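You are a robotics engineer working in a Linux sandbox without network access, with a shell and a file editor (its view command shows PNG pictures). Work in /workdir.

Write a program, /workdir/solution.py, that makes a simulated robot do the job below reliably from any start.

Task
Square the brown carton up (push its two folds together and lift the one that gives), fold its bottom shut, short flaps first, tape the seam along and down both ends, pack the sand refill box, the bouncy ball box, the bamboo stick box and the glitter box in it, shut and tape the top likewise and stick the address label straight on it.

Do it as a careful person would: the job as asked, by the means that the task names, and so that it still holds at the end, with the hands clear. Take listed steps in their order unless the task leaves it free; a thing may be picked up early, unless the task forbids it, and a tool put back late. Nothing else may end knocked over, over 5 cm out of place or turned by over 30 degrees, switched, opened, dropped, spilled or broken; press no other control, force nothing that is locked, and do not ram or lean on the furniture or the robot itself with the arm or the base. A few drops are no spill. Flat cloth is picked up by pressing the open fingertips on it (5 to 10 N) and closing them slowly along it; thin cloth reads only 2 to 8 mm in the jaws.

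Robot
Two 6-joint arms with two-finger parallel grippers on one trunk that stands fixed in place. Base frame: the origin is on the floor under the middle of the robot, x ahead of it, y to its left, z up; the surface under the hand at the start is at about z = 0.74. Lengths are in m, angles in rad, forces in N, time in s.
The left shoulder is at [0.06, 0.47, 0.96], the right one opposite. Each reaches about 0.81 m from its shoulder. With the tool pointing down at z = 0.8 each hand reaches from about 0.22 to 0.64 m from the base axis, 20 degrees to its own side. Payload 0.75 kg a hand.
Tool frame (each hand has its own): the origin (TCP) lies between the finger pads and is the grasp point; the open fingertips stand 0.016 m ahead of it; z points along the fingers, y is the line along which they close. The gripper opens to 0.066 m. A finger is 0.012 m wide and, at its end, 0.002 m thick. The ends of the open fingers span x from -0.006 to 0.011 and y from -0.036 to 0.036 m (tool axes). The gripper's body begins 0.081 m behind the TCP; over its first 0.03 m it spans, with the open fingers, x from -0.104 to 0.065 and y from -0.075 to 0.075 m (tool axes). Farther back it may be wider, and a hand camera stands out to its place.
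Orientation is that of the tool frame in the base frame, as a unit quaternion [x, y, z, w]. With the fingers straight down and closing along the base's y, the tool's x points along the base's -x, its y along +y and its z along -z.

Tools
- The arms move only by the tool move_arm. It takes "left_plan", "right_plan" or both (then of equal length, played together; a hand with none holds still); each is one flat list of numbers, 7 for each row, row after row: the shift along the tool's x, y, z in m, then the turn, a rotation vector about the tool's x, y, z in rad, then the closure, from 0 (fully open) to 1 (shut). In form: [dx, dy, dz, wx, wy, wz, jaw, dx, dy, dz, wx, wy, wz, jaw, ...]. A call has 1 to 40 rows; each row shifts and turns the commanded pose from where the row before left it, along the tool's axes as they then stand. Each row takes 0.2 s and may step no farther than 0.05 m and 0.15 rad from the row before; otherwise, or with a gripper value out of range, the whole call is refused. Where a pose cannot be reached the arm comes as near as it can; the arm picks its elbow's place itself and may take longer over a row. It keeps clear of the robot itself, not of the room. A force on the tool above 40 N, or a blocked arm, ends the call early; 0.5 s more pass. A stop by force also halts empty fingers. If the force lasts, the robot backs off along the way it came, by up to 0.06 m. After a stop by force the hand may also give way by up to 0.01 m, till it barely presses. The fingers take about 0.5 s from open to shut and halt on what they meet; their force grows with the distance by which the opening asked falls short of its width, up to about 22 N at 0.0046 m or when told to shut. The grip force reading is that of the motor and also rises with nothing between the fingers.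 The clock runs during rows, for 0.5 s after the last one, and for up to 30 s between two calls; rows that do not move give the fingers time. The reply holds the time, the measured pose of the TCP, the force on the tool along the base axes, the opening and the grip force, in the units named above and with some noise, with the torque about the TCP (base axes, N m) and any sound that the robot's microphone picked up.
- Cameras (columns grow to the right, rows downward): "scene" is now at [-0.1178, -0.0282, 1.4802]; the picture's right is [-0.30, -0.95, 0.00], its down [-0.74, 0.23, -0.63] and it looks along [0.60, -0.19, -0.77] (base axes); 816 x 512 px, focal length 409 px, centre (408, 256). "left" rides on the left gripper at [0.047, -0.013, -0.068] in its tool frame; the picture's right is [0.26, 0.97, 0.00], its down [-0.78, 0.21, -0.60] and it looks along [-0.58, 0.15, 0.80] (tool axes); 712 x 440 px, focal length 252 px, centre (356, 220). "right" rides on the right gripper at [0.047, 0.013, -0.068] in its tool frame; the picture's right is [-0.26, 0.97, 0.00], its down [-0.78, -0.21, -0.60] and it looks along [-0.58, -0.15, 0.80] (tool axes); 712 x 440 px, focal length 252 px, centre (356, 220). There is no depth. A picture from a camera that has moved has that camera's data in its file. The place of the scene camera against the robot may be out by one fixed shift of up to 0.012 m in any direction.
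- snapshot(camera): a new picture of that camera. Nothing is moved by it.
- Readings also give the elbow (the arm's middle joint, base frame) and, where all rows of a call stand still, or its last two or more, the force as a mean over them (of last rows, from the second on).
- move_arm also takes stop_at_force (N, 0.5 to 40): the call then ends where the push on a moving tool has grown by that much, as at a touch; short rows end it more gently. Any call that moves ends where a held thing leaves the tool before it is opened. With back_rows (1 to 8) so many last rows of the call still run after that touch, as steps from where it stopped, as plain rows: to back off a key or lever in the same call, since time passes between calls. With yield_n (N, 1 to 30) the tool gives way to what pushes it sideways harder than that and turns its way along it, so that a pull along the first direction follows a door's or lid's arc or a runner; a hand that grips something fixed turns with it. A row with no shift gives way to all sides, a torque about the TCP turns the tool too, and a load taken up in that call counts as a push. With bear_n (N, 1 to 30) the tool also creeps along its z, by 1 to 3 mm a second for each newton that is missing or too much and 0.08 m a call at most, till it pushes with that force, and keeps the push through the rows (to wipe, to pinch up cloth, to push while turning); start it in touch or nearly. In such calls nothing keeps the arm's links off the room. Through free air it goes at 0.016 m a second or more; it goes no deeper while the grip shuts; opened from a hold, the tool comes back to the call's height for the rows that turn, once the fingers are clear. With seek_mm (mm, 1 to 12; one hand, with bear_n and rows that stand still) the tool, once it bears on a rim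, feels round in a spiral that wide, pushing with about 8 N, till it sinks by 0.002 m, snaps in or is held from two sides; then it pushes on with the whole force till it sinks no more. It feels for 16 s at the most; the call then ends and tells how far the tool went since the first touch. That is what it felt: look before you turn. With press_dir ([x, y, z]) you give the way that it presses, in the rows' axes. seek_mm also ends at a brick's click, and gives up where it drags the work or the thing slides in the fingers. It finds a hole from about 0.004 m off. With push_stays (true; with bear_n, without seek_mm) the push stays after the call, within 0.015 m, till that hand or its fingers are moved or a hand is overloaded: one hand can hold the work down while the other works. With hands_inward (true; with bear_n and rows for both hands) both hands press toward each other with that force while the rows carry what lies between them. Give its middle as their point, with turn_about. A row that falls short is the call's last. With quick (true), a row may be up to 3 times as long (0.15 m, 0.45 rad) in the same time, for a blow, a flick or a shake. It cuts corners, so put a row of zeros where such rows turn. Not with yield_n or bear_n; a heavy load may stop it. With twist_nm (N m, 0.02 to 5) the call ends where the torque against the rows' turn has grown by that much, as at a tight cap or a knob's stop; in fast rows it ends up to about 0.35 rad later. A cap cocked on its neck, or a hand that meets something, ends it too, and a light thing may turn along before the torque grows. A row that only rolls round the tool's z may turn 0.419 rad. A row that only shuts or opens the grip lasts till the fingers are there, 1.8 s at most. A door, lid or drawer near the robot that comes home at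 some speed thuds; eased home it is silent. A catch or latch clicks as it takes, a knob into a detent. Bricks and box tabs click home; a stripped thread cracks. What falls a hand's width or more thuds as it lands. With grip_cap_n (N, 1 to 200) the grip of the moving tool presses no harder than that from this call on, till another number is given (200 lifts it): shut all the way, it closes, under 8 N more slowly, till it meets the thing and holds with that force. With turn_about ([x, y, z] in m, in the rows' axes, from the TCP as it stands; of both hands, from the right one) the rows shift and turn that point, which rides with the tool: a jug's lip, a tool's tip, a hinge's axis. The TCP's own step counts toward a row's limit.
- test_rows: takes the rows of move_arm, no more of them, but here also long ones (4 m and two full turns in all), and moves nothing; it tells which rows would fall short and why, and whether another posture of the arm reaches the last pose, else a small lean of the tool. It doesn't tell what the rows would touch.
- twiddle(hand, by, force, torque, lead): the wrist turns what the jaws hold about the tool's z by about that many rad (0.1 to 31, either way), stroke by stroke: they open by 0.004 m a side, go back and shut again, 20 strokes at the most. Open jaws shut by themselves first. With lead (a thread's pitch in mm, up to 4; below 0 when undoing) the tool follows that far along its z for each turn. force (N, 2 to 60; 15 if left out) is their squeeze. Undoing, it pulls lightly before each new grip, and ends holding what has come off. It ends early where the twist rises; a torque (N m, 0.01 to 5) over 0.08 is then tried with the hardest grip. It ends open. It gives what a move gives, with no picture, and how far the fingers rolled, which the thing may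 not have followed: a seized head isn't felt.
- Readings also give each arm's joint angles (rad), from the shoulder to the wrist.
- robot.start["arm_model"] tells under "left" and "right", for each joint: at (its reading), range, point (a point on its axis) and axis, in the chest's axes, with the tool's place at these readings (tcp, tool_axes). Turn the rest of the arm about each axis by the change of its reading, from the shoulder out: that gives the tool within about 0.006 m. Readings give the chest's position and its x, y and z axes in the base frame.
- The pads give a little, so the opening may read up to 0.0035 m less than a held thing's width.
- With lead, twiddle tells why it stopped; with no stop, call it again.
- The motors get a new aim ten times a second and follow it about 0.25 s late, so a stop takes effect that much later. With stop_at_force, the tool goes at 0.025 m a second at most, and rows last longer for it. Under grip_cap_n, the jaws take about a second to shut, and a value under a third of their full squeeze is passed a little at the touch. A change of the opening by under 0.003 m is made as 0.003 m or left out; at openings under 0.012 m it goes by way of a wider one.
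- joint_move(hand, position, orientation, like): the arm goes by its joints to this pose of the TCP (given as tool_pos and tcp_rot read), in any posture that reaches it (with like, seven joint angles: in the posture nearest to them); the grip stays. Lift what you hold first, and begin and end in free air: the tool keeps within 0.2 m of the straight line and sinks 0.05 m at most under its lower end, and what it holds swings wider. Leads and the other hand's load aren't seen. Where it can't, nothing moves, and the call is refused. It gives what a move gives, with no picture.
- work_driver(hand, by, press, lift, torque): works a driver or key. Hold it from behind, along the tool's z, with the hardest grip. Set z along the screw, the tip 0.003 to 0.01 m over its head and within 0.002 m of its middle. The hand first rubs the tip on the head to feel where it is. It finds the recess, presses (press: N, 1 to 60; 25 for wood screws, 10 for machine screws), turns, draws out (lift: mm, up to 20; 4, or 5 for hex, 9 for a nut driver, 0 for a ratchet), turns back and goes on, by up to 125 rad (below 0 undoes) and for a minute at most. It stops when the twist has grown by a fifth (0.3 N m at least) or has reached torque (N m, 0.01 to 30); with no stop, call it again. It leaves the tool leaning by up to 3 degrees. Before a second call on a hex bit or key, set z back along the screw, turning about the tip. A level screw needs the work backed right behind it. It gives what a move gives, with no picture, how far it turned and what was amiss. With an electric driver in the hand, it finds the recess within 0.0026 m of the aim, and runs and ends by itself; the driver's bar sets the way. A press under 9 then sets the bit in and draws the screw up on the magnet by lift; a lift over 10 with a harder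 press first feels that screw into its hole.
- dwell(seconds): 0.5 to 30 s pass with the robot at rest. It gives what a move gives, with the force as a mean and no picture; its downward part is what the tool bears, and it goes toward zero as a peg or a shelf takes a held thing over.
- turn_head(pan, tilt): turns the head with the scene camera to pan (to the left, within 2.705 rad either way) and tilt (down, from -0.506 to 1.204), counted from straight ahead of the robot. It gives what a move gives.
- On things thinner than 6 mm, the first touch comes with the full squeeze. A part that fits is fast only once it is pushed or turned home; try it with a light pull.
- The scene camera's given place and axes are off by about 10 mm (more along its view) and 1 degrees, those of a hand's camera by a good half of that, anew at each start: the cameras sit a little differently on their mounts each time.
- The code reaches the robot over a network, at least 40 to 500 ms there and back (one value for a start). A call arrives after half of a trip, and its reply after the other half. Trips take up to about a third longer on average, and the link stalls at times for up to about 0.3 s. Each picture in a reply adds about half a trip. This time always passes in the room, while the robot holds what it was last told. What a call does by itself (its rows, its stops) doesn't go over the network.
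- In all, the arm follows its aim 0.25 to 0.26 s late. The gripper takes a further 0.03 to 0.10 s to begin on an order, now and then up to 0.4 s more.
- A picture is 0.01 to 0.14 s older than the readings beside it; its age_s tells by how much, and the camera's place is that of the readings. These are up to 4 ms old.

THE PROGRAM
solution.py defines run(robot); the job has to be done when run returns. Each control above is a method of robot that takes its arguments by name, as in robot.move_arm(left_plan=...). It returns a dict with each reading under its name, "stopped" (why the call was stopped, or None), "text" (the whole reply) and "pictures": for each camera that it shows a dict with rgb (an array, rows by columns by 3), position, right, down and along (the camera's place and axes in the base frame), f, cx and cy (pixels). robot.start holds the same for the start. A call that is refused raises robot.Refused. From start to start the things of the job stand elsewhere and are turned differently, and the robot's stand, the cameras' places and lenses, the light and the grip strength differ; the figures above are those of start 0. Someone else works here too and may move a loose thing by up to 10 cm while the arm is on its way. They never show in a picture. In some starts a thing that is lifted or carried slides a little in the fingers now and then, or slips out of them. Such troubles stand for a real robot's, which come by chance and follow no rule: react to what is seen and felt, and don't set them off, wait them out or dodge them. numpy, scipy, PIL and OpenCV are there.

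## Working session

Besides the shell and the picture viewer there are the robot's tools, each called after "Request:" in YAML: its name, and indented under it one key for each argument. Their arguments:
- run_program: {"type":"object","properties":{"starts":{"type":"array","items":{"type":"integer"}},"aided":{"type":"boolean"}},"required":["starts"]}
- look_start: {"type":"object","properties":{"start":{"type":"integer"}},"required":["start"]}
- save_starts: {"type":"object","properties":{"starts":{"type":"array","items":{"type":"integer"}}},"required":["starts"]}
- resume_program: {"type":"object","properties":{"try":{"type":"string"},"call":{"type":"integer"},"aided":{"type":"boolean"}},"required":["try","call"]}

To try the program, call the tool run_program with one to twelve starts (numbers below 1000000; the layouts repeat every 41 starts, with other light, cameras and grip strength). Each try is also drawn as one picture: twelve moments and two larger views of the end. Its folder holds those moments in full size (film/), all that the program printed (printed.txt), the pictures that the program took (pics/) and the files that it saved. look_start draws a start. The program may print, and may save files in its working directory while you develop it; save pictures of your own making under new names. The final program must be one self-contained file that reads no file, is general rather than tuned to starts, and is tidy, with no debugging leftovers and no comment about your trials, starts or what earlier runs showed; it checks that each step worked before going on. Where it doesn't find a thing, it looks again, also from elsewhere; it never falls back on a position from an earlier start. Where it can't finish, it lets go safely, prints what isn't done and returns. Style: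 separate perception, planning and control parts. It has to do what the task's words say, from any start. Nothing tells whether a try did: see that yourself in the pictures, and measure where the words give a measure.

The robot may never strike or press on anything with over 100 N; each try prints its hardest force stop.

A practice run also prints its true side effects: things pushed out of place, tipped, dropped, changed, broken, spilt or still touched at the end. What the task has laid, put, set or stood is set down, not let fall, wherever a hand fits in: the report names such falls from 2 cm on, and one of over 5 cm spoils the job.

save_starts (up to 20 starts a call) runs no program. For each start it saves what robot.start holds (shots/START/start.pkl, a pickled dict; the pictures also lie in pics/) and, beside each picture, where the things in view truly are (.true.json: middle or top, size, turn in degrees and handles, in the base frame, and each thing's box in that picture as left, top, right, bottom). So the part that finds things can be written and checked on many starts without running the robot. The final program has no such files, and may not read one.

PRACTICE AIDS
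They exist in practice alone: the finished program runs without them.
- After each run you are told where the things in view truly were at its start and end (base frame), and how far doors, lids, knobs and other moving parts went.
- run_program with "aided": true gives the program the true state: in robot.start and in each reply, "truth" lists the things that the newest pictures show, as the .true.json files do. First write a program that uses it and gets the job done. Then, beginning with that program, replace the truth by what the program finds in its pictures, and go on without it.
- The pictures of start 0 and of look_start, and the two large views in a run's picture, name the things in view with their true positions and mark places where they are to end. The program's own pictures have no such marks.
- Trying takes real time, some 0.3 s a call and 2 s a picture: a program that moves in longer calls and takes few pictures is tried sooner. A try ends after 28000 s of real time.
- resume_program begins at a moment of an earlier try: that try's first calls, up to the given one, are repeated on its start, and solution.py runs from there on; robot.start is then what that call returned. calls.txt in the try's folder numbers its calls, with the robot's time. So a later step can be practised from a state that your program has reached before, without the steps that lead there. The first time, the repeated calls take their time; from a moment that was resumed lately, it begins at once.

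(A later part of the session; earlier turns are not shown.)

```bash
cd /workdir && wc -l src/*.py && cat src/ways.py
```

```text
   266 src/ctl.py
   227 src/dev.py
    19 src/head.py
   641 src/job.py
   167 src/kin.py
   131 src/plan.py
   589 src/see.py
   489 src/ways.py
   134 src/world.py
  2663 total


# ------------------------------------------------ planning: poses of the hands

PARKING = [level(x, y, STAND, 0) for x, y in product((-0.017, 0.081), (-0.055, 0.035))]
STACKS = [(SAND, 1), (BALL, -1), (BAMBOO, 1), (GLITTER, -1)]
WALL = LONG + BOARD
OVER_BENT, ASTRIDE = 133, 0.03
SQUEEZING_PLACE, SHUTTING_PLACE = level(0.385, -0.08, TABLE, 0), level(0.38, -0.11, TABLE, rad(128))
PACKING_PLACE, LABELLING_PLACE = level(0.38, -0.085, TABLE, rad(105)), level(0.37, -0.16, TABLE, rad(125))
TAPING_PLACE = level(0.37, -0.12, TABLE, rad(130))
EDGE_ENDS = [np.arange(8) ^ bit for bit in (1, 2, 4)]


def aside(q):
    """A posture out of the way and out of the picture, with the wrist much as it is at q."""
    return vec(0, -0.45, 2.15, q[3], np.sign(q[4]) * np.clip(abs(q[4]), 0.5, 1.3), q[5])


def at(p, R, point=(0, 0, TIP)):
    """The tool pose that puts a point of the tool, by default between the fingertips, at p."""
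    return pose(np.asarray(p, float) - R @ point, R)


def leaning(toward, tilt, camera):
    """Axes of a tool that points down but for a lean, with its camera facing a given way."""
    z = -EZ * np.cos(rad(tilt)) - unit(toward) * np.sin(rad(tilt))
    return axes(z, cross(z, camera))


def lifted(T, by):
    return shifted(T, by * EZ)


def backed(T, by):
    return T @ pose((0, 0, -by))


def best_merit(hand, poses, blocks):
    return max((merit for merit, _ in rate(hand, poses, blocks)), default=-1.0)


def survey_postures(hand, middle, blocks, q, count=6):
    """Postures, as unlike as can be, from which the hand's camera looks at its side of the things."""
    found, target = [], vec(middle[0], max(middle[1] + 0.07, 0) if hand == "left" else middle[1] - 0.03, TABLE)
    for azimuth, tilt, roll in product(rad(np.arange(0, 360, 45)), (12, 35, 52), rad(np.arange(0, 360, 40))):
        T = at(target, leaning(rot_z(azimuth) @ EX, tilt, rot_z(roll) @ EX), (-0.06, 0, 0.19))
        found += [p for p in postures(hand, T) if p[4] * q[4] > 0 and ease(p) > 0.7 and np.abs(p[[3, 5]]).max() < 2
                  and distances(arm_balls(hand, p), blocks).min() > 0.04]
    chosen, way = [], [q]
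    for _ in range(min(count, len(found))):
        chosen.append(max(found, key=lambda p: min(np.linalg.norm((p - c) * (2, 2, 2, 1, 1.5, 0.6)) for c in chosen or [q])))
    while chosen:
        way.append(chosen.pop(int(np.argmin([np.abs(c - way[-1]).max() for c in chosen]))))
    return way[1:]


def balls_in_hand(held, balls):
    return np.column_stack([apply(inv(held), balls[:, :3]), balls[:, 3]])


def box_balls(box):
    return np.array([[x * box.size[0] / 4, 0, 0, 0.022] for x in (-1, 1)])


def box_grips(box, leans, rolls=(0,)):
    """Grips across a box's width: the tool's pose on the lying box, and on the box once the pads have aligned it."""
    spot = vec(0, 0, box.size[2] / 2 - 0.018)
    for roll, lean, half in product(rolls, leans, (0, np.pi)):
        R = leaning(EX, lean, EX)
        yield at(spot, rot_z(half) @ rot_x(rad(roll)) @ R), at(spot, R)


def plan_transfer(box, hands, grips, spots, pick_blocks, place_blocks):
    """The best way to take a box to one of the spots, as (merit, hand, grip, held, spot)."""
    best, best_worth = None, -np.inf
    for i, ((grip, held), hand) in enumerate(product(grips, hands)):
        if 1 - 0.02 * i <= best_worth:
            break
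        taken = box.frame @ grip
        merit = best_merit(hand, [lifted(taken, 0.07), taken], pick_blocks)
        for spot in spots:
            if merit - 0.02 * i > best_worth:
                put = lifted(spot, box.size[2] / 2) @ held
                both = min(merit, best_merit(hand, [lifted(put, 0.08), put], place_blocks))
                if both - 0.02 * i > best_worth:
                    best, best_worth = (both, hand, grip, held, spot), both - 0.02 * i
    return best


def nudge_runs(box, shift):
    """Options for pressing shut fingers on a box and sliding it."""
    top = apply(box.frame, (0, 0, box.size[2] / 2))
    for tilt, azimuth, camera in product((30, 50, 10), rad((180, 135, 225)), (1, -1)):
        toward = rot_z(azimuth) @ EX
        first = at(top, leaning(toward, tilt, -camera * toward))
        yield [first] + steps(first, shifted(first, shift), 0.01), [backed(first, 0.04), first, shifted(first, shift)]


def nudge_merit(room, name, grips, spots, shift):
    """How well a box can be slid by `shift` and then be taken."""
    box = room.boxes[name]
    way = [Box(shifted(box.frame, s * shift), box.size) for s in np.linspace(0.25, 1, 6)]
    outline = np.vstack([(b.corners() + b.corners()[k] * s) / (1 + s) for b in way for k in EDGE_ENDS for s in (0, 1)])
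    merit = min(clearance(outline, room.blocks(name, "table")) / 0.005, room.inside_table(way[-1].corners()) / 0.01)
    if merit > 0:
        merit = min(merit, plan_transfer(way[-1], HANDS, grips, spots, room.blocks(name, "table"), room.blocks(name))[0])
    return merit


def flat_outline(ground):
    s = np.linspace(-1, 1, 15)[:, None]
    rim = np.vstack([sign * e + s * f for sign in (1, -1) for e, f in ((EX, EY), (EY, EX))])
    return apply(ground, rim * (HIGH + FLAP, LONG + WIDE + BOARD, 0) + (0, -WIDE, 0.005))


def drag_runs(way):
    """Options for pressing open fingers on the flat carton and sliding it along a close run of places."""
    for tilt, toward, yaw in product((0, 25), (1, -1), (0, np.pi, np.pi / 2, -np.pi / 2)):
        if tilt or toward > 0:
            press = at((0, -0.09, 2 * BOARD), rot_z(yaw) @ leaning(toward * EX, tilt, EX))
            run = [ground @ press for ground in way]
            yield run, [lifted(run[0], 0.05), *run[::3], run[-1], lifted(run[-1], 0.05)]


def poke(ground, hand, y, z, tilt=17):
    """Open fingertips against a fold of the lying carton."""
    out = SIDE[hand] * EY
    if hand == "left":
        return ground @ at((0, y + 0.0115, z), leaning(out, tilt, out), (0.006, 0, TIP))
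    return ground @ at((0, y, z), leaning(out, tilt, out), (-0.006, 0, TIP))


def bend(ground, skew, out=0.0):
    """The right hand at the upper right fold of the lying carton, opened by `skew` degrees."""
    s = rad(skew)
    return poke(ground, "right", -WALL - 2 * WIDE * np.cos(s) - out, 2 * WIDE * np.sin(s) - 0.0105)


def squeeze_runs(ground):
    left, right = partial(poke, ground, "left"), partial(poke, ground, "right")
    return ([left(0.113, 0.06), left(0.111, -0.01), left(0.09, -0.012), left(0.1, -0.005, 40), left(0.13, 0.03, 35)],
            [right(-0.26, 0.06), right(-0.256, 0.005), right(-0.21, 0.005), bend(ground, 40), bend(ground, 80)])


def straddle(ground, flip, skew):
    """The right hand astride the upper right fold: one fingertip on the top wall, the other on the end wall."""
    s, tilt = rad(skew), np.interp(skew, (90, OVER_BENT), (40, 22))
    depth = ASTRIDE * np.sin(rad(tilt)) - BOARD
    lower = vec(0, -WALL - 2 * WIDE * np.cos(s) + depth * min(1 / np.tan(s), np.tan(rad(tilt))), BOARD + 2 * WIDE * np.sin(s) - depth)
    return ground @ at(lower + ASTRIDE / 2 * rot_x(rad(tilt)) @ EY, leaning(-EY, tilt, flip * EX))


def stop_at_fold(ground, out, z):
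    return poke(ground, "left", WALL + out, z, 42)


def bending_options(ground, skew):
    def own(flip):
        return [backed(straddle(ground, flip, skew), 0.04)] + [straddle(ground, flip, s) for s in (skew, 60, 92, OVER_BENT)]

    return {"left": [(None, [stop_at_fold(ground, *spot) for spot in ((0.01, 0.04), (0, 0.003), (0.05, 0.03), (0.13, 0.07))])],
            "right": [(flip, own(flip)) for flip in (1, -1)]}


def carton_room(carton, blocks):
    corners = carton.panels()
    return clearance([corners + s * (corners[:, k] - corners) for s in (0.25, 0.5, 0.75, 1) for k in EDGE_ENDS], blocks)


def squeeze_merit(room, ground):
    """How well the flat carton can be squared up and stood up where it lies."""
    blocks, outline = room.blocks("carton", "table"), flat_outline(ground)
    merit = min(clearance(outline, blocks) / 0.015, 2 + room.inside_table(outline) / 0.03)
    for skew in (35, 65, 92, 110, OVER_BENT):
        if merit > 0:
            merit = min(merit, carton_room(Carton.lying_on(ground, rad(skew)), blocks) / 0.015)
    for hand, run in zip(HANDS, squeeze_runs(ground)):
        if merit > 0:
            merit = min(merit, best_merit(hand, run, blocks), choose(hand, bending_options(ground, 30)[hand], blocks)[0])
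    if merit > 0.25:
        for hand, options in standing_up(Carton.lying_on(ground, np.pi / 2), SHUTTING_PLACE).items():
            merit = min(merit, 0.2 + choose(hand, options, blocks)[0])
    return merit


def best_place(merit_of, places, enough=0.7):
    """The first of the places that is good enough, or else the best."""
    best = (-np.inf, None)
    for place in places:
        best = max(best, (merit_of(place), place), key=lambda k: k[0])
        if best[0] >= enough:
            break
    return best


def places_round(place, z, spans):
    """Level frames at height z round a preferred one, the nearest first."""
    grid = sorted(product((0, 1, -1, 2, -2), repeat=3), key=lambda k: np.dot(k, k))
    return [level(place[0, 3] + i * spans[0], place[1, 3] + j * spans[1], z, yaw_of(place) + rad(k * spans[2])) for i, j, k in grid]


def drag_way(room, start, goal):
    """Places through which the flat carton passes the other things with the most room."""
    blocks = room.blocks("carton", "table")

    def room_along(grounds):
        return min(clearance(flat_outline(ground), blocks) for ground in through(grounds, 0.02, 0.1))

    ways = [[start, goal]]
    for s, dx, dy in product((0.5, 0.15, 0.85), (0, -0.03, -0.06), (0, 0.04, -0.04, 0.08)):
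        ways.append([start, shifted(pose(blend(start, goal, 0.5)[:3, 3], blend(start, goal, s)[:3, :3]), (dx, dy, 0)), goal])
    enough = min(0.01, clearance(flat_outline(start), blocks) - 0.002)
    return best_place(room_along, ways, enough)[1]


class Clamp:
    """One hand's part in carrying the carton between open fingertips on its end walls.

    The way lists (carton, share of the way that is done). `roll` turns the hand about the carton's length, away from
    its +z end, and `leans` tilt it toward that side, from the start to the end.
    """

    SQUEEZE = {"left": 0.005, "right": 0.014}

    def __init__(self, hand, way, height, roll, flip, *leans):
        up = rot_x(rad(roll)) @ EZ

        def hold(carton, share, out):
            b, s = rad(np.interp(share, np.linspace(0, 1, len(leans)), leans)), SIDE[hand]
            wall = carton.frame @ pose((s * LONG, 0, height), rot_z(carton.skew - np.pi / 2))
            R = axes(-s * EX * np.cos(b) - up * np.sin(b), flip * cross(EX, up))
            return wall @ at((s * (BOARD + max(out, 0) + 0.006 * abs(np.sin(b))), 0, 0), R), s * min(out, 0) * carton.frame[:3, 0]

        self.before = [shifted(*hold(*way[0], out)) for out in (0.032, 0.012)]
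        self.run = [shifted(*hold(*stage, -self.SQUEEZE[hand])) for stage in way]
        self.after = [shifted(*hold(*way[-1], out)) for out in (0.012, 0.035)]

    def option(self):
        return self, [self.before[0], *self.run[::2], self.after[1]]


def clamps(way, height, left, right):
    """Each hand's options for a carry; `left` and `right` list (roll, flip, leans)."""
    return {hand: [Clamp(hand, way, height, *kind).option() for kind in kinds] for hand, kinds in zip(HANDS, (left, right))}


def staged(frames, skews):
    """A close run through four frames, each with the share that is done of the way from the second to the third."""
    rise, cross_over, sink = (steps(A, B, 0.02, 0.08) for A, B in zip(frames, frames[1:]))
    way = ([(T, 0) for T in frames[:1] + rise] + [(T, (i + 1) / len(cross_over)) for i, T in enumerate(cross_over)]
           + [(T, 1) for T in sink])
    return [(Carton(T, np.interp(share, (0, 1), skews)), share) for T, share in way]


def standing_up(carton, place):
    frame, goal = carton.frame, level(*place[:2, 3], ON_FLAPS + 0.001, yaw_of(place))
    way = staged([frame, lifted(frame, ON_FLAPS + 0.031 - frame[2, 3]), lifted(goal, 0.03), goal], (carton.skew, np.pi / 2))
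    return clamps(way, 0, [(45, 1, 16), (45, 1, 26)], [(-45, 1, -16, 16), (-45, 1, -28, 16), (-45, 1, -30, 30)])


def turning_over(carton, place):
    depth = 0.033
    first, last = carton.frame @ pose((0, 0, -depth)), level(*place[:2, 3], ON_BOTTOM + depth + 0.002, yaw_of(place))
    way = []
    for s in np.linspace(0, 1, 45):
        share = np.clip((s - 0.15) / 0.7, 0, 1)
        axis = blend(first, last, share)
        axis[2, 3] = np.interp(s, (0, 0.15, 0.4, 0.6, 0.85, 1),
                               (first[2, 3], first[2, 3] + 0.04, 0.905, 0.905, last[2, 3] + 0.04, last[2, 3]))
        way.append((Carton(axis @ pose(R=rot_x(-np.pi * np.clip((s - 0.1) / 0.8, 0, 1))) @ pose((0, 0, depth))), share))
    return clamps(way, -depth, [(0, 1, 34, 6, -28), (0, 1, 34, 30, -38), (0, 1, 46, 14, -32)], [(0, 1, 46, 38, -24), (0, 1, 40, 25, -30)])


LEVEL_CLAMPS = [(0, flip, lean) for lean, flip in product((45, 35, 55), (1, -1))]


def sliding(carton, place, height):
    frame, goal = carton.frame, level(*place[:2, 3], carton.frame[2, 3], yaw_of(place))
    way = staged([frame, lifted(frame, 0.003), lifted(goal, 0.003), goal], (carton.skew, np.pi / 2))
    return clamps(way, height, LEVEL_CLAMPS, LEVEL_CLAMPS)


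def shearing(carton, place, beyond, rows):
    """Skew the standing carton beyond square, keep it so for some rows, and set it square at the place."""
    def at_skew(frame, skew):
        return Carton(lifted(frame, 0.003) @ pose(R=rot_z(-0.6 * (skew - np.pi / 2))), skew)

    bent = at_skew(place, np.pi / 2 + beyond)
    keys = [carton, Carton(lifted(carton.frame, 0.003), carton.skew), bent, at_skew(place, np.pi / 2), Carton(place)]
    way = [carton]
    for a, b in zip(keys, keys[1:]):
        n = max(len(steps(a.frame, b.frame, 0.02, 0.08)), int(np.ceil(abs(b.skew - a.skew) / 0.1)))
        way += [Carton(blend(a.frame, b.frame, s), a.skew + s * (b.skew - a.skew)) for s in np.arange(1, n + 1) / n]
        way += [b] * rows * (b is bent)
    return clamps([(stage, 0) for stage in way], 0, LEVEL_CLAMPS, LEVEL_CLAMPS)


def on_flap(out, half, drop, angle, radius, off):
    """A point beside a flap folded by `angle`: `radius` from its hinge and `off` outside it (rim frame)."""
    f = rad(angle)
    return out * (half - radius * np.sin(f) + off * np.cos(f)) + EZ * (radius * np.cos(f) + off * np.sin(f) - drop)


def push_short(rim, hand, angle):
    out = SIDE[hand] * EX
    radius = np.interp(angle, (0, 50, 90, 110), (0.047, 0.04, 0.034, 0.03))
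    return rim @ at(on_flap(out, LONG, BOARD, angle, radius, 0.0075), leaning(out, 35, -out))


def hold_shorts(rim, yaw, angle):
    """The right hand with one open fingertip on its short flap and the other over the far one."""
    p = on_flap(-EX, LONG, BOARD, angle, 0.06, 0.002) + (0.036 - 0.035 * np.sin(rad(yaw))) * EY
    return rim @ at(p, leaning(EY, 3, rot_z(rad(yaw)) @ -EY), (0, 0.035, TIP))


def press_short(rim, angle, y=-0.04):
    """The left hand, open round the far long flap, with its inner fingertip on its short flap."""
    return rim @ at(on_flap(EX, LONG, BOARD, angle, 0.038, 0.009) + (y - 0.033) * EY, leaning(EX, 65, EX))


def on_far_hinge(rim, angle):
    return rim @ pose((0, -WIDE - BOARD / 2, 0), rot_x(-rad(angle)))


def pinch_far(rim, angle):
    """The left hand on the near end of the far long flap."""
    return on_far_hinge(rim, angle) @ pose((0.078, 0, 0.047), leaning(EX, 68, EX))


def push_near(rim, yaw, angle):
    """The right hand on the outside of the near long flap."""
    p = on_flap(EY, WIDE + BOARD / 2, 0, angle, 0.055 - 0.0001 * angle, 0.008) - 0.02 * EX
    return rim @ at(p, leaning((-0.8, 1, 0), 36, rot_z(rad(yaw)) @ -EY))


def spread_far(rim, angle):
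    """The left hand on the upper edge of the far long flap."""
    return on_far_hinge(rim, angle) @ at((0.03, 0, 0.049), leaning(EX, 55, EX))


def spread_near(rim, angle):
    """The right hand's shut fingers on the inside of the near long flap."""
    p = on_flap(EY, WIDE + BOARD / 2, 0, angle, 0.052, -0.005) + (-0.035, 0.00028 * max(0, -angle), 0)
    return rim @ at(p, leaning((-1, -0.7, 0), 38, EX))


def spreading_runs(rim, far_angle=0):
    far, own = partial(spread_far, rim), partial(spread_near, rim)
    return ([backed(far(far_angle), 0.07), far(far_angle), far(-53), backed(far(-25), 0.07)],
            [lifted(own(35), 0.06), own(35), own(-60)])


def hold_longs(rim, z, x=0.06, y=0.0):
    return rim @ at((x, y, z), leaning(EX, 66, EX))


def behind_wall(rim, out, z=-0.026):
    """The left hand's open fingertips on the end wall that faces it."""
    return hold_longs(rim, z, WALL + 0.004 + out)


def bracing_run(rim):
    return [behind_wall(rim, 0.03), behind_wall(rim, 0), behind_wall(rim, 0.02, 0.085), hold_longs(rim, 0.085), hold_longs(rim, 0)]


def hold_beside_seam(rim, z):
    toward = vec(0.5, -1, 0)
    return rim @ at((0.016, -0.054, z), leaning(toward, 52, -toward))


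TAPE_DOWN, ON_WALL, ON_TOP = -0.047, WALL + ROLLER_RADIUS, BOARD / 2 + ROLLER_RADIUS
TAPE_KEYS = [(-0.15, -0.03, -55), (-ON_WALL, TAPE_DOWN, -55), (-ON_WALL, 0.012, -52), (-0.09, ON_TOP, 0), (0.02, ON_TOP, 10),
             (0.095, ON_TOP, 22), (0.128, 0.012, 62), (ON_WALL, TAPE_DOWN, 62), (0.15, TAPE_DOWN, 40), (0.17, 0.08, 30)]


def gun_at(rim, x, z, pitch, y=0.0):
    """The gun's frame with its roller at (x, y, z) over the seam, tipped along the seam by `pitch`."""
    c, s = np.cos(rad(pitch)), np.sin(rad(pitch))
    ahead, side = -EZ * c - EX * s, EZ * s - EX * c
    return rim @ at((x, y, z), np.column_stack([ahead, side, cross(ahead, side)]), ROLLER)


def taping_run(rim, grip):
    return [gun_at(rim, *key) @ grip for key in TAPE_KEYS]


def gun_lifting(gun, yaw, roll, pitch):
    """The gun's frames as it is stood up on its roller, which keeps its weight from twisting it in the fingers."""
    pinch, frames = apply(gun, GUN_PINCH), []
    for s in np.linspace(0, 1, 8):
        T = at(pinch, gun[:3, :3] @ rot_z(rad(yaw)) @ rot_y(s * rad(pitch)) @ rot_x(s * rad(roll)), GUN_PINCH)
        lowest = min(apply(T, middle + (0, 0, TABLE - GUN_Z))[2] - radius * np.hypot(*T[2, :2])
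                     for middle, radius in ((ROLLER, ROLLER_RADIUS), (ROLL, ROLL_RADIUS)))
        frames.append(lifted(T, TABLE - lowest))
    return frames + [lifted(frames[-1], 0.05)]


GUN_LIFTS = [(yaw, *tip) for yaw in (0, 7, -7, 14, -14) for tip in ((50, 28), (35, 45), (-50, 28), (-35, 45))]


def over_gun(grip, by):
    return lifted(backed(grip, 0.35 * by), 0.73 * by)


def gun_options(gun, grip):
    """Options for the run from above the lying gun, onto it, and up with it."""
    def run(kind):
        poses = [frame @ grip for frame in gun_lifting(gun, *kind)]
        return [over_gun(poses[0], 0.045)] + poses

    return [(kind, run(kind)) for kind in GUN_LIFTS]


def standing_merit(room, place, runs):
    """How well the carton stands at a place, and the hands can make the runs (hand, poses) there."""
    blocks, corners = room.blocks("carton", "gun"), apply(place, CORNERS * (WALL, WIDE + BOARD, HIGH))
    merit = min(1.7 + room.inside_table(corners) / 0.03, clearance(corners, room.blocks("carton", "table")) / 0.02)
    for hand, poses in runs:
        if merit > 0:
            merit = min(merit, best_merit(hand, poses, blocks))
    return merit


def folding_merit(room, place):
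    rim = lifted(place, HIGH)
    runs = [("left", [press_short(rim, 35), press_short(rim, 106)] + [pinch_far(rim, angle) for angle in (-25, 25, 68)])]
    return standing_merit(room, place, runs + [(hand, [push_short(rim, hand, a) for a in (-25, 60, 125)]) for hand in HANDS])


def taping_merit(room, place):
    rim = lifted(place, HIGH)
    return standing_merit(room, place, [("left", [hold_beside_seam(rim, 0)]), ("left", bracing_run(rim)),
                                        ("right", taping_run(rim, GUN_GRIP))])


def shutting_merit(room, place):
    merit = folding_merit(room, place)
    return merit if merit <= 0 else min(merit, 0.3 + taping_merit(room, place))


def spreading_merit(room, place):
    return standing_merit(room, place, list(zip(HANDS, spreading_runs(lifted(place, HIGH)))))


def packing_merit(room, place):
    merit = spreading_merit(room, place)
    if merit > 0:
        for hand, options in turning_over(room.carton, place).items():
            merit = min(merit, choose(hand, options, room.blocks("carton"))[0])
    return merit


def pinching(yaw, pitch, flip):
    """Axes of a tool that points along x, but for its yaw and its pitch, with one finger over the other."""
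    return rot_z(rad(yaw)) @ axes((np.cos(rad(pitch)), 0, -np.sin(rad(pitch))), flip * EZ)


def peeling_run(feeder, yaw, pitch, flip):
    """From before the label's overhanging end, onto it, and away with it."""
    keys = ((-0.035, 0.012), (-0.015, 0), (0.013, 0), (-0.02, 0.015), (-0.07, 0.05), (-0.09, 0.11))
    return [feeder @ at((x - LABEL_HALF[0], 0, z), pinching(yaw, pitch, flip)) for x, z in keys]


def laying_run(rim, yaw, flip):
    """The hand that lays the label along the seam, its free end first."""
    keys = ((0.03, 0.12, 15), (0.03, 0.07, 15), (0.042, 0.04, 22), (0.05, 0.02, 30), (0.053, 0.009, 35))
    return [rim @ at((x, 0, z), pinching(180 + yaw, pitch, flip)) for x, z, pitch in keys]


LABEL_PINCHES = list(product((0, -20, 20, -40, -55), (25, 32), (1, -1)))


def peeling_options(room, rim):
    blocks = room.blocks("carton")
    return [(kind, peeling_run(room.feeder, *kind)) for kind in LABEL_PINCHES
            if best_merit("left", laying_run(rim, kind[0], kind[2]), blocks) > 0.25]


def labelling_merit(room, place):
    merit = standing_merit(room, place, [("right", [dab(lifted(place, HIGH), x, 0) for x in (-0.09, 0.06)])])
    if merit > 0:
        blocks = np.vstack([room.blocks("carton", "feeder"), [Carton(place, flaps=np.full((2, 4), 90)).block()]])
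        merit = min(merit, choose("left", peeling_options(room, lifted(place, HIGH)), blocks)[0])
    return merit


def dab(rim, x, z):
    return rim @ at((x, 0, z), leaning(-EX, 25, EX))
```

```bash
cd /workdir && cat r2.py; cat mk.sh; cat src/dev.py
```

```text
from solution import *
from builtins import print
import solution as S
room = Room(); room.leaflet_front = 0.62; blocks = room.blocks('carton', 'gun')
def grip(t): return pose(GUN_PINCH, axes((np.sin(rad(t)), 0, -np.cos(rad(t))), -EY))
for z, nm in ((ON_BOTTOM, 'top'), (ON_FLAPS, 'bottom')):
  for down, p in ((-0.047, -55), (-0.042, -62), (-0.038, -66), (-0.038, -72)):
    keys = [(-0.15, -0.025, p), (-ON_WALL, down, p), (-ON_WALL, -0.004, p - 2)] + TAPE_KEYS[3:]
    row = ''
    for t in (34, 40, 46):
        row += f' t{t}:' + ' '.join('%4.1f' % best_merit('right', [gun_at(level(0.37, -0.12, z + HIGH, rad(y)), *k) @ grip(t) for k in keys], blocks) for y in (120, 125, 130, 135, 140))
    print(nm, p, row)
rim = level(0.37, -0.12, ON_FLAPS + HIGH, rad(132))
for key in ((-0.13, -0.047, -55), (-0.09, 0.014, 0), (0.128, 0, 62)):
    T = gun_at(rim, *key) @ GUN_GRIP; q = rate('right', [gun_at(rim, *TAPE_KEYS[0]) @ GUN_GRIP], blocks)[0][1]; q = follow('right', through([forward('right', q), T]), q)[-1]
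    r, com = apply(inv(GUN_GRIP), ROLLER), apply(inv(GUN_GRIP), (0.11, 0.015, 0))
    for nm, pt, f in (('weight', com, EZ), ('x', r, rim[:3, 0]), ('z', r, EZ)):
        P = forward('right', pushing('right', q, pt, f)); print(key, nm, np.round(1000 * rim[:3, :3].T @ (apply(P, r) - apply(T, r)), 2), np.round(deg(rim[:3, :3].T @ turn_of(P[:3, :3] @ T[:3, :3].T)), 2))
#!/bin/bash
# ./mk.sh final | ./mk.sh dev "resume=['049_start12'], stop=5"
cd /workdir; P="src/head.py src/kin.py src/world.py src/see.py src/plan.py src/ways.py src/ctl.py src/job.py"
if [ "$1" = final ]; then cat $P > solution.py; else cat $P src/dev.py $3 > solution.py; echo "CFG.update($2)" >> solution.py; fi
python3 -c "import solution"


# ================================================================ development only
import os, json, pickle, signal, threading, builtins, time, traceback
np.set_printoptions(precision=3, suppress=True, linewidth=200)
MOCK = 'MOCK' in os.environ; STEP = [0]
CFG = dict(resume=None, stop=None, watch=3000, truth=False, rescue=False, verbose=(), keep=False, extra=False)
def print(*a, **k):
    if MOCK: builtins.print(*a, **k)
    else:
        with open('log.txt', 'a') as f: builtins.print(*a, **k, file=f)
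import sys, types
if __name__ != 'solution':
    _m = sys.modules['solution'] = types.ModuleType('solution')
    for _k, _v in list(globals().items()):
        if isinstance(_v, type) and _v.__module__ == __name__: _v.__module__ = 'solution'; setattr(_m, _k, _v)
def watchdog(seconds):
    def bark(*a): raise SystemError('watchdog')
    signal.signal(signal.SIGALRM, bark); signal.alarm(int(seconds))
    t = threading.Timer(seconds + 30, lambda: os._exit(3)); t.daemon = True; t.start()
OFFS = {12: ((16,-1,-12,-50,15,25), (-14,0,-7,31,20,4)), 21: ((11,-9,5,-67,-28,-71), (8,-13,26,13,-66,30)), 24: ((-9,8,-17,41,20,-82), (-13,-4,1,24,4,24))}
def which(robot):
    p = vec(*robot.start['left_tool_pos'])
    for n in range(200):
        f = f'/workdir/shots/{n}/start.pkl'
        if os.path.exists(f) and np.linalg.norm(pickle.load(open(f, 'rb'))['left_tool_pos'] - p) < 0.002: return n
def mm(v): return '[' + ' '.join('%.0f' % x for x in np.ravel(v) * 1000) + ']'
def nn(v): return '[' + ' '.join('%.0f' % x for x in np.ravel(v)) + ']'
def describe(c):
    F = c.frame
    return 'at%s yaw%.0f up%.2f th%.0f fl%s%s' % (mm(F[:3, 3]), deg(yaw_of(F)), F[2, 2], deg(c.skew), nn(c.flaps[0]), '' if np.abs(c.flaps[1]).max() < 4 or c.flaps[1].min() > 86 else nn(c.flaps[1]))
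WALLS = ('left', 'front', 'right', 'back')
def true_carton(things, flipped=False, skew=None, flaps=None):
    D = {t['name']: t for t in things if t['name'].startswith('brown carton') and 'inside' not in t['name']}
    th = [t['now'] if 'back' not in k else 180 - t['now'] for k, t in D.items() if k.endswith('wall')]
    th = rad(th[0]) if th else skew
    fl = np.zeros((2, 4)) if flaps is None else np.array(flaps)
    if flipped: fl = fl[::-1][:, [0, 3, 2, 1]]
    names = []
    for k, w in enumerate(WALLS):
        names.append('brown carton' + ('' if w == 'front' else f' {w} wall'))
        for e, end in enumerate(('bottom', 'top')):
            names.append(f'brown carton {w} {end} flap')
            if names[-1] in D: fl[e, k] = D[names[-1]]['now']
    M = Carton(np.eye(4), th, fl).panels().mean(axis=1)
    P = np.array([m for m, n in zip(M, names) if n in D]); Q = np.array([D[n]['centre'] for n in names if n in D])
    if len(P) < 3: return None
    R = Rotation.align_vectors(Q - Q.mean(0), P - P.mean(0))[0].as_matrix(); F = pose(Q.mean(0) - R @ P.mean(0), R)
    if F[2, 2] < -0.5: F, fl = F @ pose(R=rot_x(np.pi)), fl[::-1][:, [0, 3, 2, 1]]
    return Carton(F, th, fl)
def true_box(t):
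    F = level(*t['centre'], rad(t['yaw'] + 90)); return Box(F, BOX_SIZES[t['name']])
def true_gun(t): return level(*t['handles'][0], rad(t['yaw']))
def true_label(t):
    yaw = wrap(rad(t['yaw'] + 90), np.pi); return level(*t['centre'], yaw)
class Spy:
    def __init__(s, robot): s.r, s.n, s.start, s.Refused, s.t, s.pics = robot, 0, robot.start, robot.Refused, robot.start.get('t', 0), 0
    def __getattr__(s, k):
        def call(**kw):
            s.n += 1
            o = getattr(s.r, k)(**kw); s.last = o; s.t = o.get('t', s.t); s.pics += k == 'snapshot'
            if k == 'snapshot' and not MOCK:
                pic = o['pictures'][kw['camera']]; job = s.job
                rec = dict(camera=kw['camera'], n=s.n, step=s.step, tag=[f.name for f in traceback.extract_stack()][-7:-1], reading={a: b for a, b in {**job.rig.reading, **o}.items() if a not in ('pictures', 'text')}, loads={h: job.rig.arms[h].load for h in HANDS}, pic={a: b for a, b in pic.items() if a != 'rgb'},
                           room=job.room.__dict__, offsets={h: job.rig.arms[h].offset for h in HANDS}, jpg=cv2.imencode('.png', np.asarray(pic['rgb']))[1] if CFG['keep'] else None)
                with open('looks.pkl', 'ab') as f: pickle.dump(rec, f)
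            for l in o.get('text', '').split('\n'):
                if 'heard' in l and not MOCK: print('   t%.1f' % s.t, l)
            if 'out of reach' in o.get('text', ''): print('   t%.1f' % s.t, [l[:200] for l in o['text'].split('\n') if 'out of reach' in l])
            if o.get('stopped'): print('   t%.1f STOP' % s.t, o['stopped'][:110])
            return o
        return call
def hands(rig):
    return ' '.join('%s%se%sF%so%.0f' % (h[0], mm(apply(rig.pose(h), (0, 0, TIP))), mm(rig.pose(h)[:3, 3] - rig.aim(h)[:3, 3]), nn(rig.force(h)), rig.opening(h) * 1000) for h in HANDS)
def BOUNDS(n): return pickle.load(open('/workdir/v/bounds.pkl', 'rb'))[n]
class TruthEyes:
    def __init__(s, robot, rig, room): s.robot, s.rig, s.room, s.seen, s.flipped = robot, rig, room, {}, False
    def snap(s, c='scene'):
        o = s.robot.snapshot(camera=c); s.now = o.get('truth') or []; s.seen.update({t['name']: t for t in s.now}); return s.now
    def survey(s, stand_back):
        n = which(s.robot); room = s.room
        if not MOCK and CFG['stop'] != 1:
            for h, o in zip(HANDS, OFFS[n]): s.rig.set_offset(h, vec(*o) / 1000)
        s.seen = {t['name']: t for c in ('scene', 'left', 'right') for t in json.load(open(f'/workdir/shots/{n}/pics/000_{c}.true.json'))['things']}
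        room.carton = true_carton(s.seen.values()); room.boxes = {n: true_box(s.seen[n]) for n in BOX_SIZES if n in s.seen}
        room.feeder = true_label(s.seen['address label']); room.table_front, room.leaflet_front, room.table_left = BOUNDS(n)
        room.carton = Carton.lying_on(level(*room.carton.ground()[:2, 3], TABLE, yaw_of(room.carton.ground())), room.carton.skew)
        stand_back()
        if not MOCK: s.robot.turn_head(pan=-0.15, tilt=1.0); s.snap()
        room.gun = true_gun(s.seen['red tape gun']) if 'red tape gun' in s.seen else level(0.32 + 0.11 * (n * 7 % 10) / 10, min(-0.36 - 0.28 * (n * 3 % 7) / 6, room.carton.frame[1, 3] - 0.3), GUN_Z, rad(n * 17 % 45 - 22))
        if CFG['stop'] == 1:
            for h in HANDS:
                P = survey_postures(h, room.carton.frame[:3, 3], room.blocks(), s.rig.arms[h].aim)
                for q in P: s.rig.travel(room.blocks(), **{h: q}); s.snap(h)
                stand_back()
            s.snap()
    def shows(s, *a): return True
    def everything(s): s.carton()
    def label_on(s, rim): return np.eye(4)
    def carton(s, skews=(), flaps=(), others=()):
        old = s.room.carton
        if MOCK:
            if skews and skews[0] < 10: s.room.carton = Carton.lying_on(old.ground(), rad(30))
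            return s.room.carton
        if CFG['extra']: s.snap('left'); s.snap('right')
        c = true_carton(s.snap(), old.frame[2, 3] < ON_BOTTOM + 0.02 and old.frame[2, 2] > 0.5, old.skew, old.flaps)
        print('t%.0f' % s.robot.t, 'carton', describe(c), hands(s.rig))
        if c.frame[2, 2] > 0.95: c.frame = level(*c.frame[:3, 3], yaw_of(c.frame))
        elif abs(c.frame[2, 2]) < 0.1: c = Carton.lying_on(level(*c.ground()[:2, 3], TABLE, yaw_of(c.ground())), c.skew)
        s.room.carton = c; return c
    def box(s, name, camera='scene'):
        old = s.room.boxes[name]
        if not MOCK and name in [t['name'] for t in s.snap(camera)]:
            b = true_box(s.seen[name])
            if gap(b.frame, old.frame)[1] > np.pi / 2: b.frame = b.frame @ level(0, 0, 0, np.pi)
            s.room.boxes[name] = b; print('t%.0f' % s.robot.t, name, mm(b.frame[:3, 3]), 'moved', mm(b.frame[:3, 3] - old.frame[:3, 3]), '%.0f' % deg(gap(b.frame, old.frame)[1]))
        return s.room.boxes[name]
    def gun(s, camera='scene'):
        if not MOCK: s.snap(camera); s.room.gun = true_gun(s.seen['red tape gun'])
        return s.room.gun
    def feeder(s):
        if not MOCK: s.snap('left')
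        return s.room.feeder
    def grip_on_gun(s, grip):
        if not MOCK:
            s.snap('right'); g = s.seen['red tape gun']; G = s.rig.pose('right') @ inv(GUN_GRIP)
            print('   gun in hand', mm(G[:3, :3].T @ (g['centre'] - apply(G, [0.0938, 0.0169, 0]))), mm(G[:3, :3].T @ (g['handles'][0] - G[:3, 3])))
        return grip
RealEyes = Eyes
def err(A, B, p=2 * np.pi): return mm((A - B)[:3, 3]) + '%.1f' % deg(wrap(yaw_of(A) - yaw_of(B), p))
class CheckedEyes(RealEyes):
    def view(s, camera, *a):
        v = RealEyes.view(s, camera, *a); t = s.robot.last.get('truth') or []
        s.now = {**getattr(s, 'now', {}), **{a['name']: a for a in t}}; s.cams = getattr(s, 'cams', '') + camera[0]; return v
    def followed(s, name, views, models, find):
        s.sup = -1; m = RealEyes.followed(s, name, views, models, find); s.sup = m.support(views); return m
    def fresh(s): s.now, s.cams, s.t0 = {}, '', time.process_time()
    def head(s): return 't%.0f %s %.1fs sup%.2f' % (s.robot.t, s.cams, time.process_time() - s.t0, s.sup)
    def survey(s, sb):
        s.fresh(); RealEyes.survey(s, sb); r, T = s.room, s.now
        print('survey', s.cams, mm(s.calibration), mm([r.table_front, r.leaflet_front, r.table_left]), describe(r.carton))
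        if T: print('  err', err(r.carton.ground(), true_carton(T.values()).ground()), *[err(A, f(T[k])) for k, A, f in (('red tape gun', r.gun, true_gun), ('address label', r.feeder, true_label)) if k in T], *[err(b.frame, true_box(T[k]).frame, np.pi) for k, b in r.boxes.items() if k in T])
    def shows(s, name, box):
        s.fresh(); r = RealEyes.shows(s, name, box); t = s.now.get(name)
        print('t%.0f' % s.robot.t, s.cams, name[:6], 'shows', r, t and mm(s.room.carton.frame[:3, :3].T @ (t['centre'] - box.frame[:3, 3])) + 'tilt %s' % t.get('tilt')); return r
    def label_on(s, rim):
        s.fresh(); r = RealEyes.label_on(s, rim); t = s.now.get('address label')
        print('t%.0f' % s.robot.t, s.cams, 'label on', r is not None and err(r, np.eye(4), np.pi), 'true', t and err(inv(rim) @ true_label(t), np.eye(4), np.pi) + ' tilt %s' % t.get('tilt')); return r
    def carton(s, skews=(), flaps=(), others=()):
        s.fresh(); old = s.room.carton; c = None
        try: c = RealEyes.carton(s, skews, flaps, others)
        except Trouble:
            if not (s.now and CFG['rescue']): raise
        t = true_carton(s.now.values(), old.frame[2, 3] < ON_BOTTOM + 0.02 and old.frame[2, 2] > 0.5, old.skew, old.flaps) if s.now else None
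        if t is None:
            if c is None: raise Trouble('lost')
            print(s.head(), 'carton', describe(c)); return c
        A, B = (k and (k.ground() if t.lies() else k.frame) for k in (c, t))
        bad = c is None or np.linalg.norm((A - B)[:2, 3]) > 0.014 or abs(wrap(yaw_of(A) - yaw_of(B))) > rad(5) or abs(c.skew - t.skew) > rad(7) or (len(flaps) and np.abs(c.flaps - t.flaps)[0, flaps].max() > 15)
        print(s.head(), 'carton', describe(t), 'err', c and err(A, B) + ' th%.0f ' % deg(c.skew - t.skew) + nn(c.flaps[0] - t.flaps[0]), 'BAD' * bool(bad))
        if bad and CFG['rescue']:
            if t.frame[2, 2] > 0.95: t.frame = level(*t.frame[:2, 3], old.frame[2, 3], yaw_of(t.frame))
            elif abs(t.frame[2, 2]) < 0.1: t = Carton.lying_on(level(*t.ground()[:2, 3], TABLE, yaw_of(t.ground())), t.skew)
            s.room.carton = c = t
        return c
    def box(s, name):
        s.fresh(); old = s.room.boxes[name]; b = RealEyes.box(s, name)
        print(s.head(), name[:6], mm(b.frame[:3, 3]), 'moved', err(b.frame, old.frame), 'err', name in s.now and err(b.frame, true_box(s.now[name]).frame, np.pi)); return b
    def gun(s):
        s.fresh(); old = s.room.gun; g = RealEyes.gun(s); print(s.head(), 'gun moved', err(g, old), 'err', 'red tape gun' in s.now and err(g, true_gun(s.now['red tape gun']))); return g
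    def feeder(s):
        s.fresh(); old = s.room.feeder; g = RealEyes.feeder(s); print(s.head(), 'label moved', err(g, old), 'err', 'address label' in s.now and err(g, true_label(s.now['address label']))); return g
    def grip_on_gun(s, grip):
        s.fresh(); new = RealEyes.grip_on_gun(s, grip); G = s.rig.pose('right') @ inv(new); g = s.now.get('red tape gun'); e = ''
        if g:
            c, h = G[:3, :3].T @ (g['centre'] - apply(G, [0.0938, 0.0169, 0])), G[:3, :3].T @ (g['handles'][0] - G[:3, 3])
            e = 'true tilt %.1f (world %d) roller off %s' % (deg(np.arctan2(new[0, 2], -new[2, 2]) + (h[2] - c[2]) / 0.0938), g['tilt'], mm(h + (c - h) * vec(0, 2.5, 2.5)))
        print('t%.0f' % s.robot.t, 'gun in hand: tilt %.1f at' % deg(np.arctan2(new[0, 2], -new[2, 2])), mm(new[:3, 3]), 'o%.0f f%.0f' % (1000 * s.rig.opening('right'), s.rig.reading['right_grasp_force']), e)
        return new
_roll = Taping.roll
def _logged_roll(s, *keys, **k):
    r = _roll(s, *keys, **k)
    if not MOCK: print('t%.0f' % s.rig.robot.t, 'roll', mm(s.key[:2]), nn(s.key[2:]), 'at', mm(s.where()), 'sh%.0f' % (s.shift * 1000), 'defl', mm(s.rim[:3, :3].T @ (apply(s.rig.pose('right'), s.roller) - apply(s.rig.aim('right'), s.roller))), mm(s.rim[:3, :3].T @ (s.rig.pose('left') - s.rig.aim('left'))[:3, 3]), r)
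    return r
Taping.roll = _logged_roll
_play = Rig.play
def _logged_play(s, *a, **k):
    r = _play(s, *a, **k)
    if s.verbose and not MOCK:
        extra = ''
        if s.verbose > 1:
            o = s.robot.snapshot(camera='scene'); c = true_carton(o['truth'], False, np.pi / 2); extra = describe(c) if c else ''
            if s.robot.step == 15: extra = [(t['centre'], t['yaw'], t['tilt'], t['size']) for t in o['truth'] if t['name'] == 'address label']
        print('  t%.1f' % s.robot.t, hands(s), extra)
    return r
Rig.play, Rig.verbose = _logged_play, 0
_choose = choose
def run(robot):
    global Eyes
    watchdog(CFG['watch']); t0 = time.time()
    Eyes = TruthEyes if CFG['truth'] else CheckedEyes
    robot = Spy(robot); job = robot.job = Job(robot); todo = job.steps(); first = 0; saved = {}
    if CFG['resume'] and not MOCK:
        for run_name in CFG['resume']:
            D = pickle.load(open(f'/workdir/runs/{run_name}/states.pkl', 'rb'))
            miss = {i: abs(d['t'] - robot.t) + 100 * np.abs(d['q'] - joints_of(job.rig.reading, 'left')).max() for i, d in D.items()}
            first = min(miss, key=miss.get)
            if miss[first] < 3: break
        else: raise SystemError('no state')
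        saved = {i: d for i, d in D.items() if i <= first}; d = pickle.loads(D[first]['state']); robot.n = D[first]['n'] + robot.n
        for h in HANDS: job.rig.arms[h].__dict__.update(d['arms'][h])
        job.room.__dict__.update(d['room']); job.__dict__.update(d['job']); job.eyes.__dict__.update(d['eyes'])
    for i, (name, step) in enumerate(todo):
        if i < first: continue
        keep = lambda o, *skip: {k: v for k, v in o.__dict__.items() if k not in ('robot', 'rig', 'room', 'eyes')}
        if not MOCK:
            saved[i] = dict(t=robot.t, n=robot.n, q=joints_of(job.rig.reading, 'left'), state=pickle.dumps(dict(arms={h: a.__dict__ for h, a in job.rig.arms.items()}, room=job.room.__dict__, job=keep(job), eyes=keep(job.eyes))))
            pickle.dump(saved, open('states.pkl', 'wb'))
        print('## %d %s: t%.0f call %d pics %d real %.0f' % (i, name, robot.t, robot.n, robot.pics, time.time() - t0))
        if CFG['stop'] is not None and i >= CFG['stop']: return
        robot.step = STEP[0] = i; job.rig.verbose = dict(CFG['verbose']).get(i, 0)
        def logged():
            try: step()
            except job.troubles as why:
                print('!! TROUBLE t%.0f' % robot.t, name, why, [f'{f.name}:{f.lineno}' for f in traceback.extract_tb(why.__traceback__)][2:]); raise
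        if job.attempt(logged): return
    print('## done t%.0f call %d real %.0f' % (robot.t, robot.n, time.time() - t0))
```

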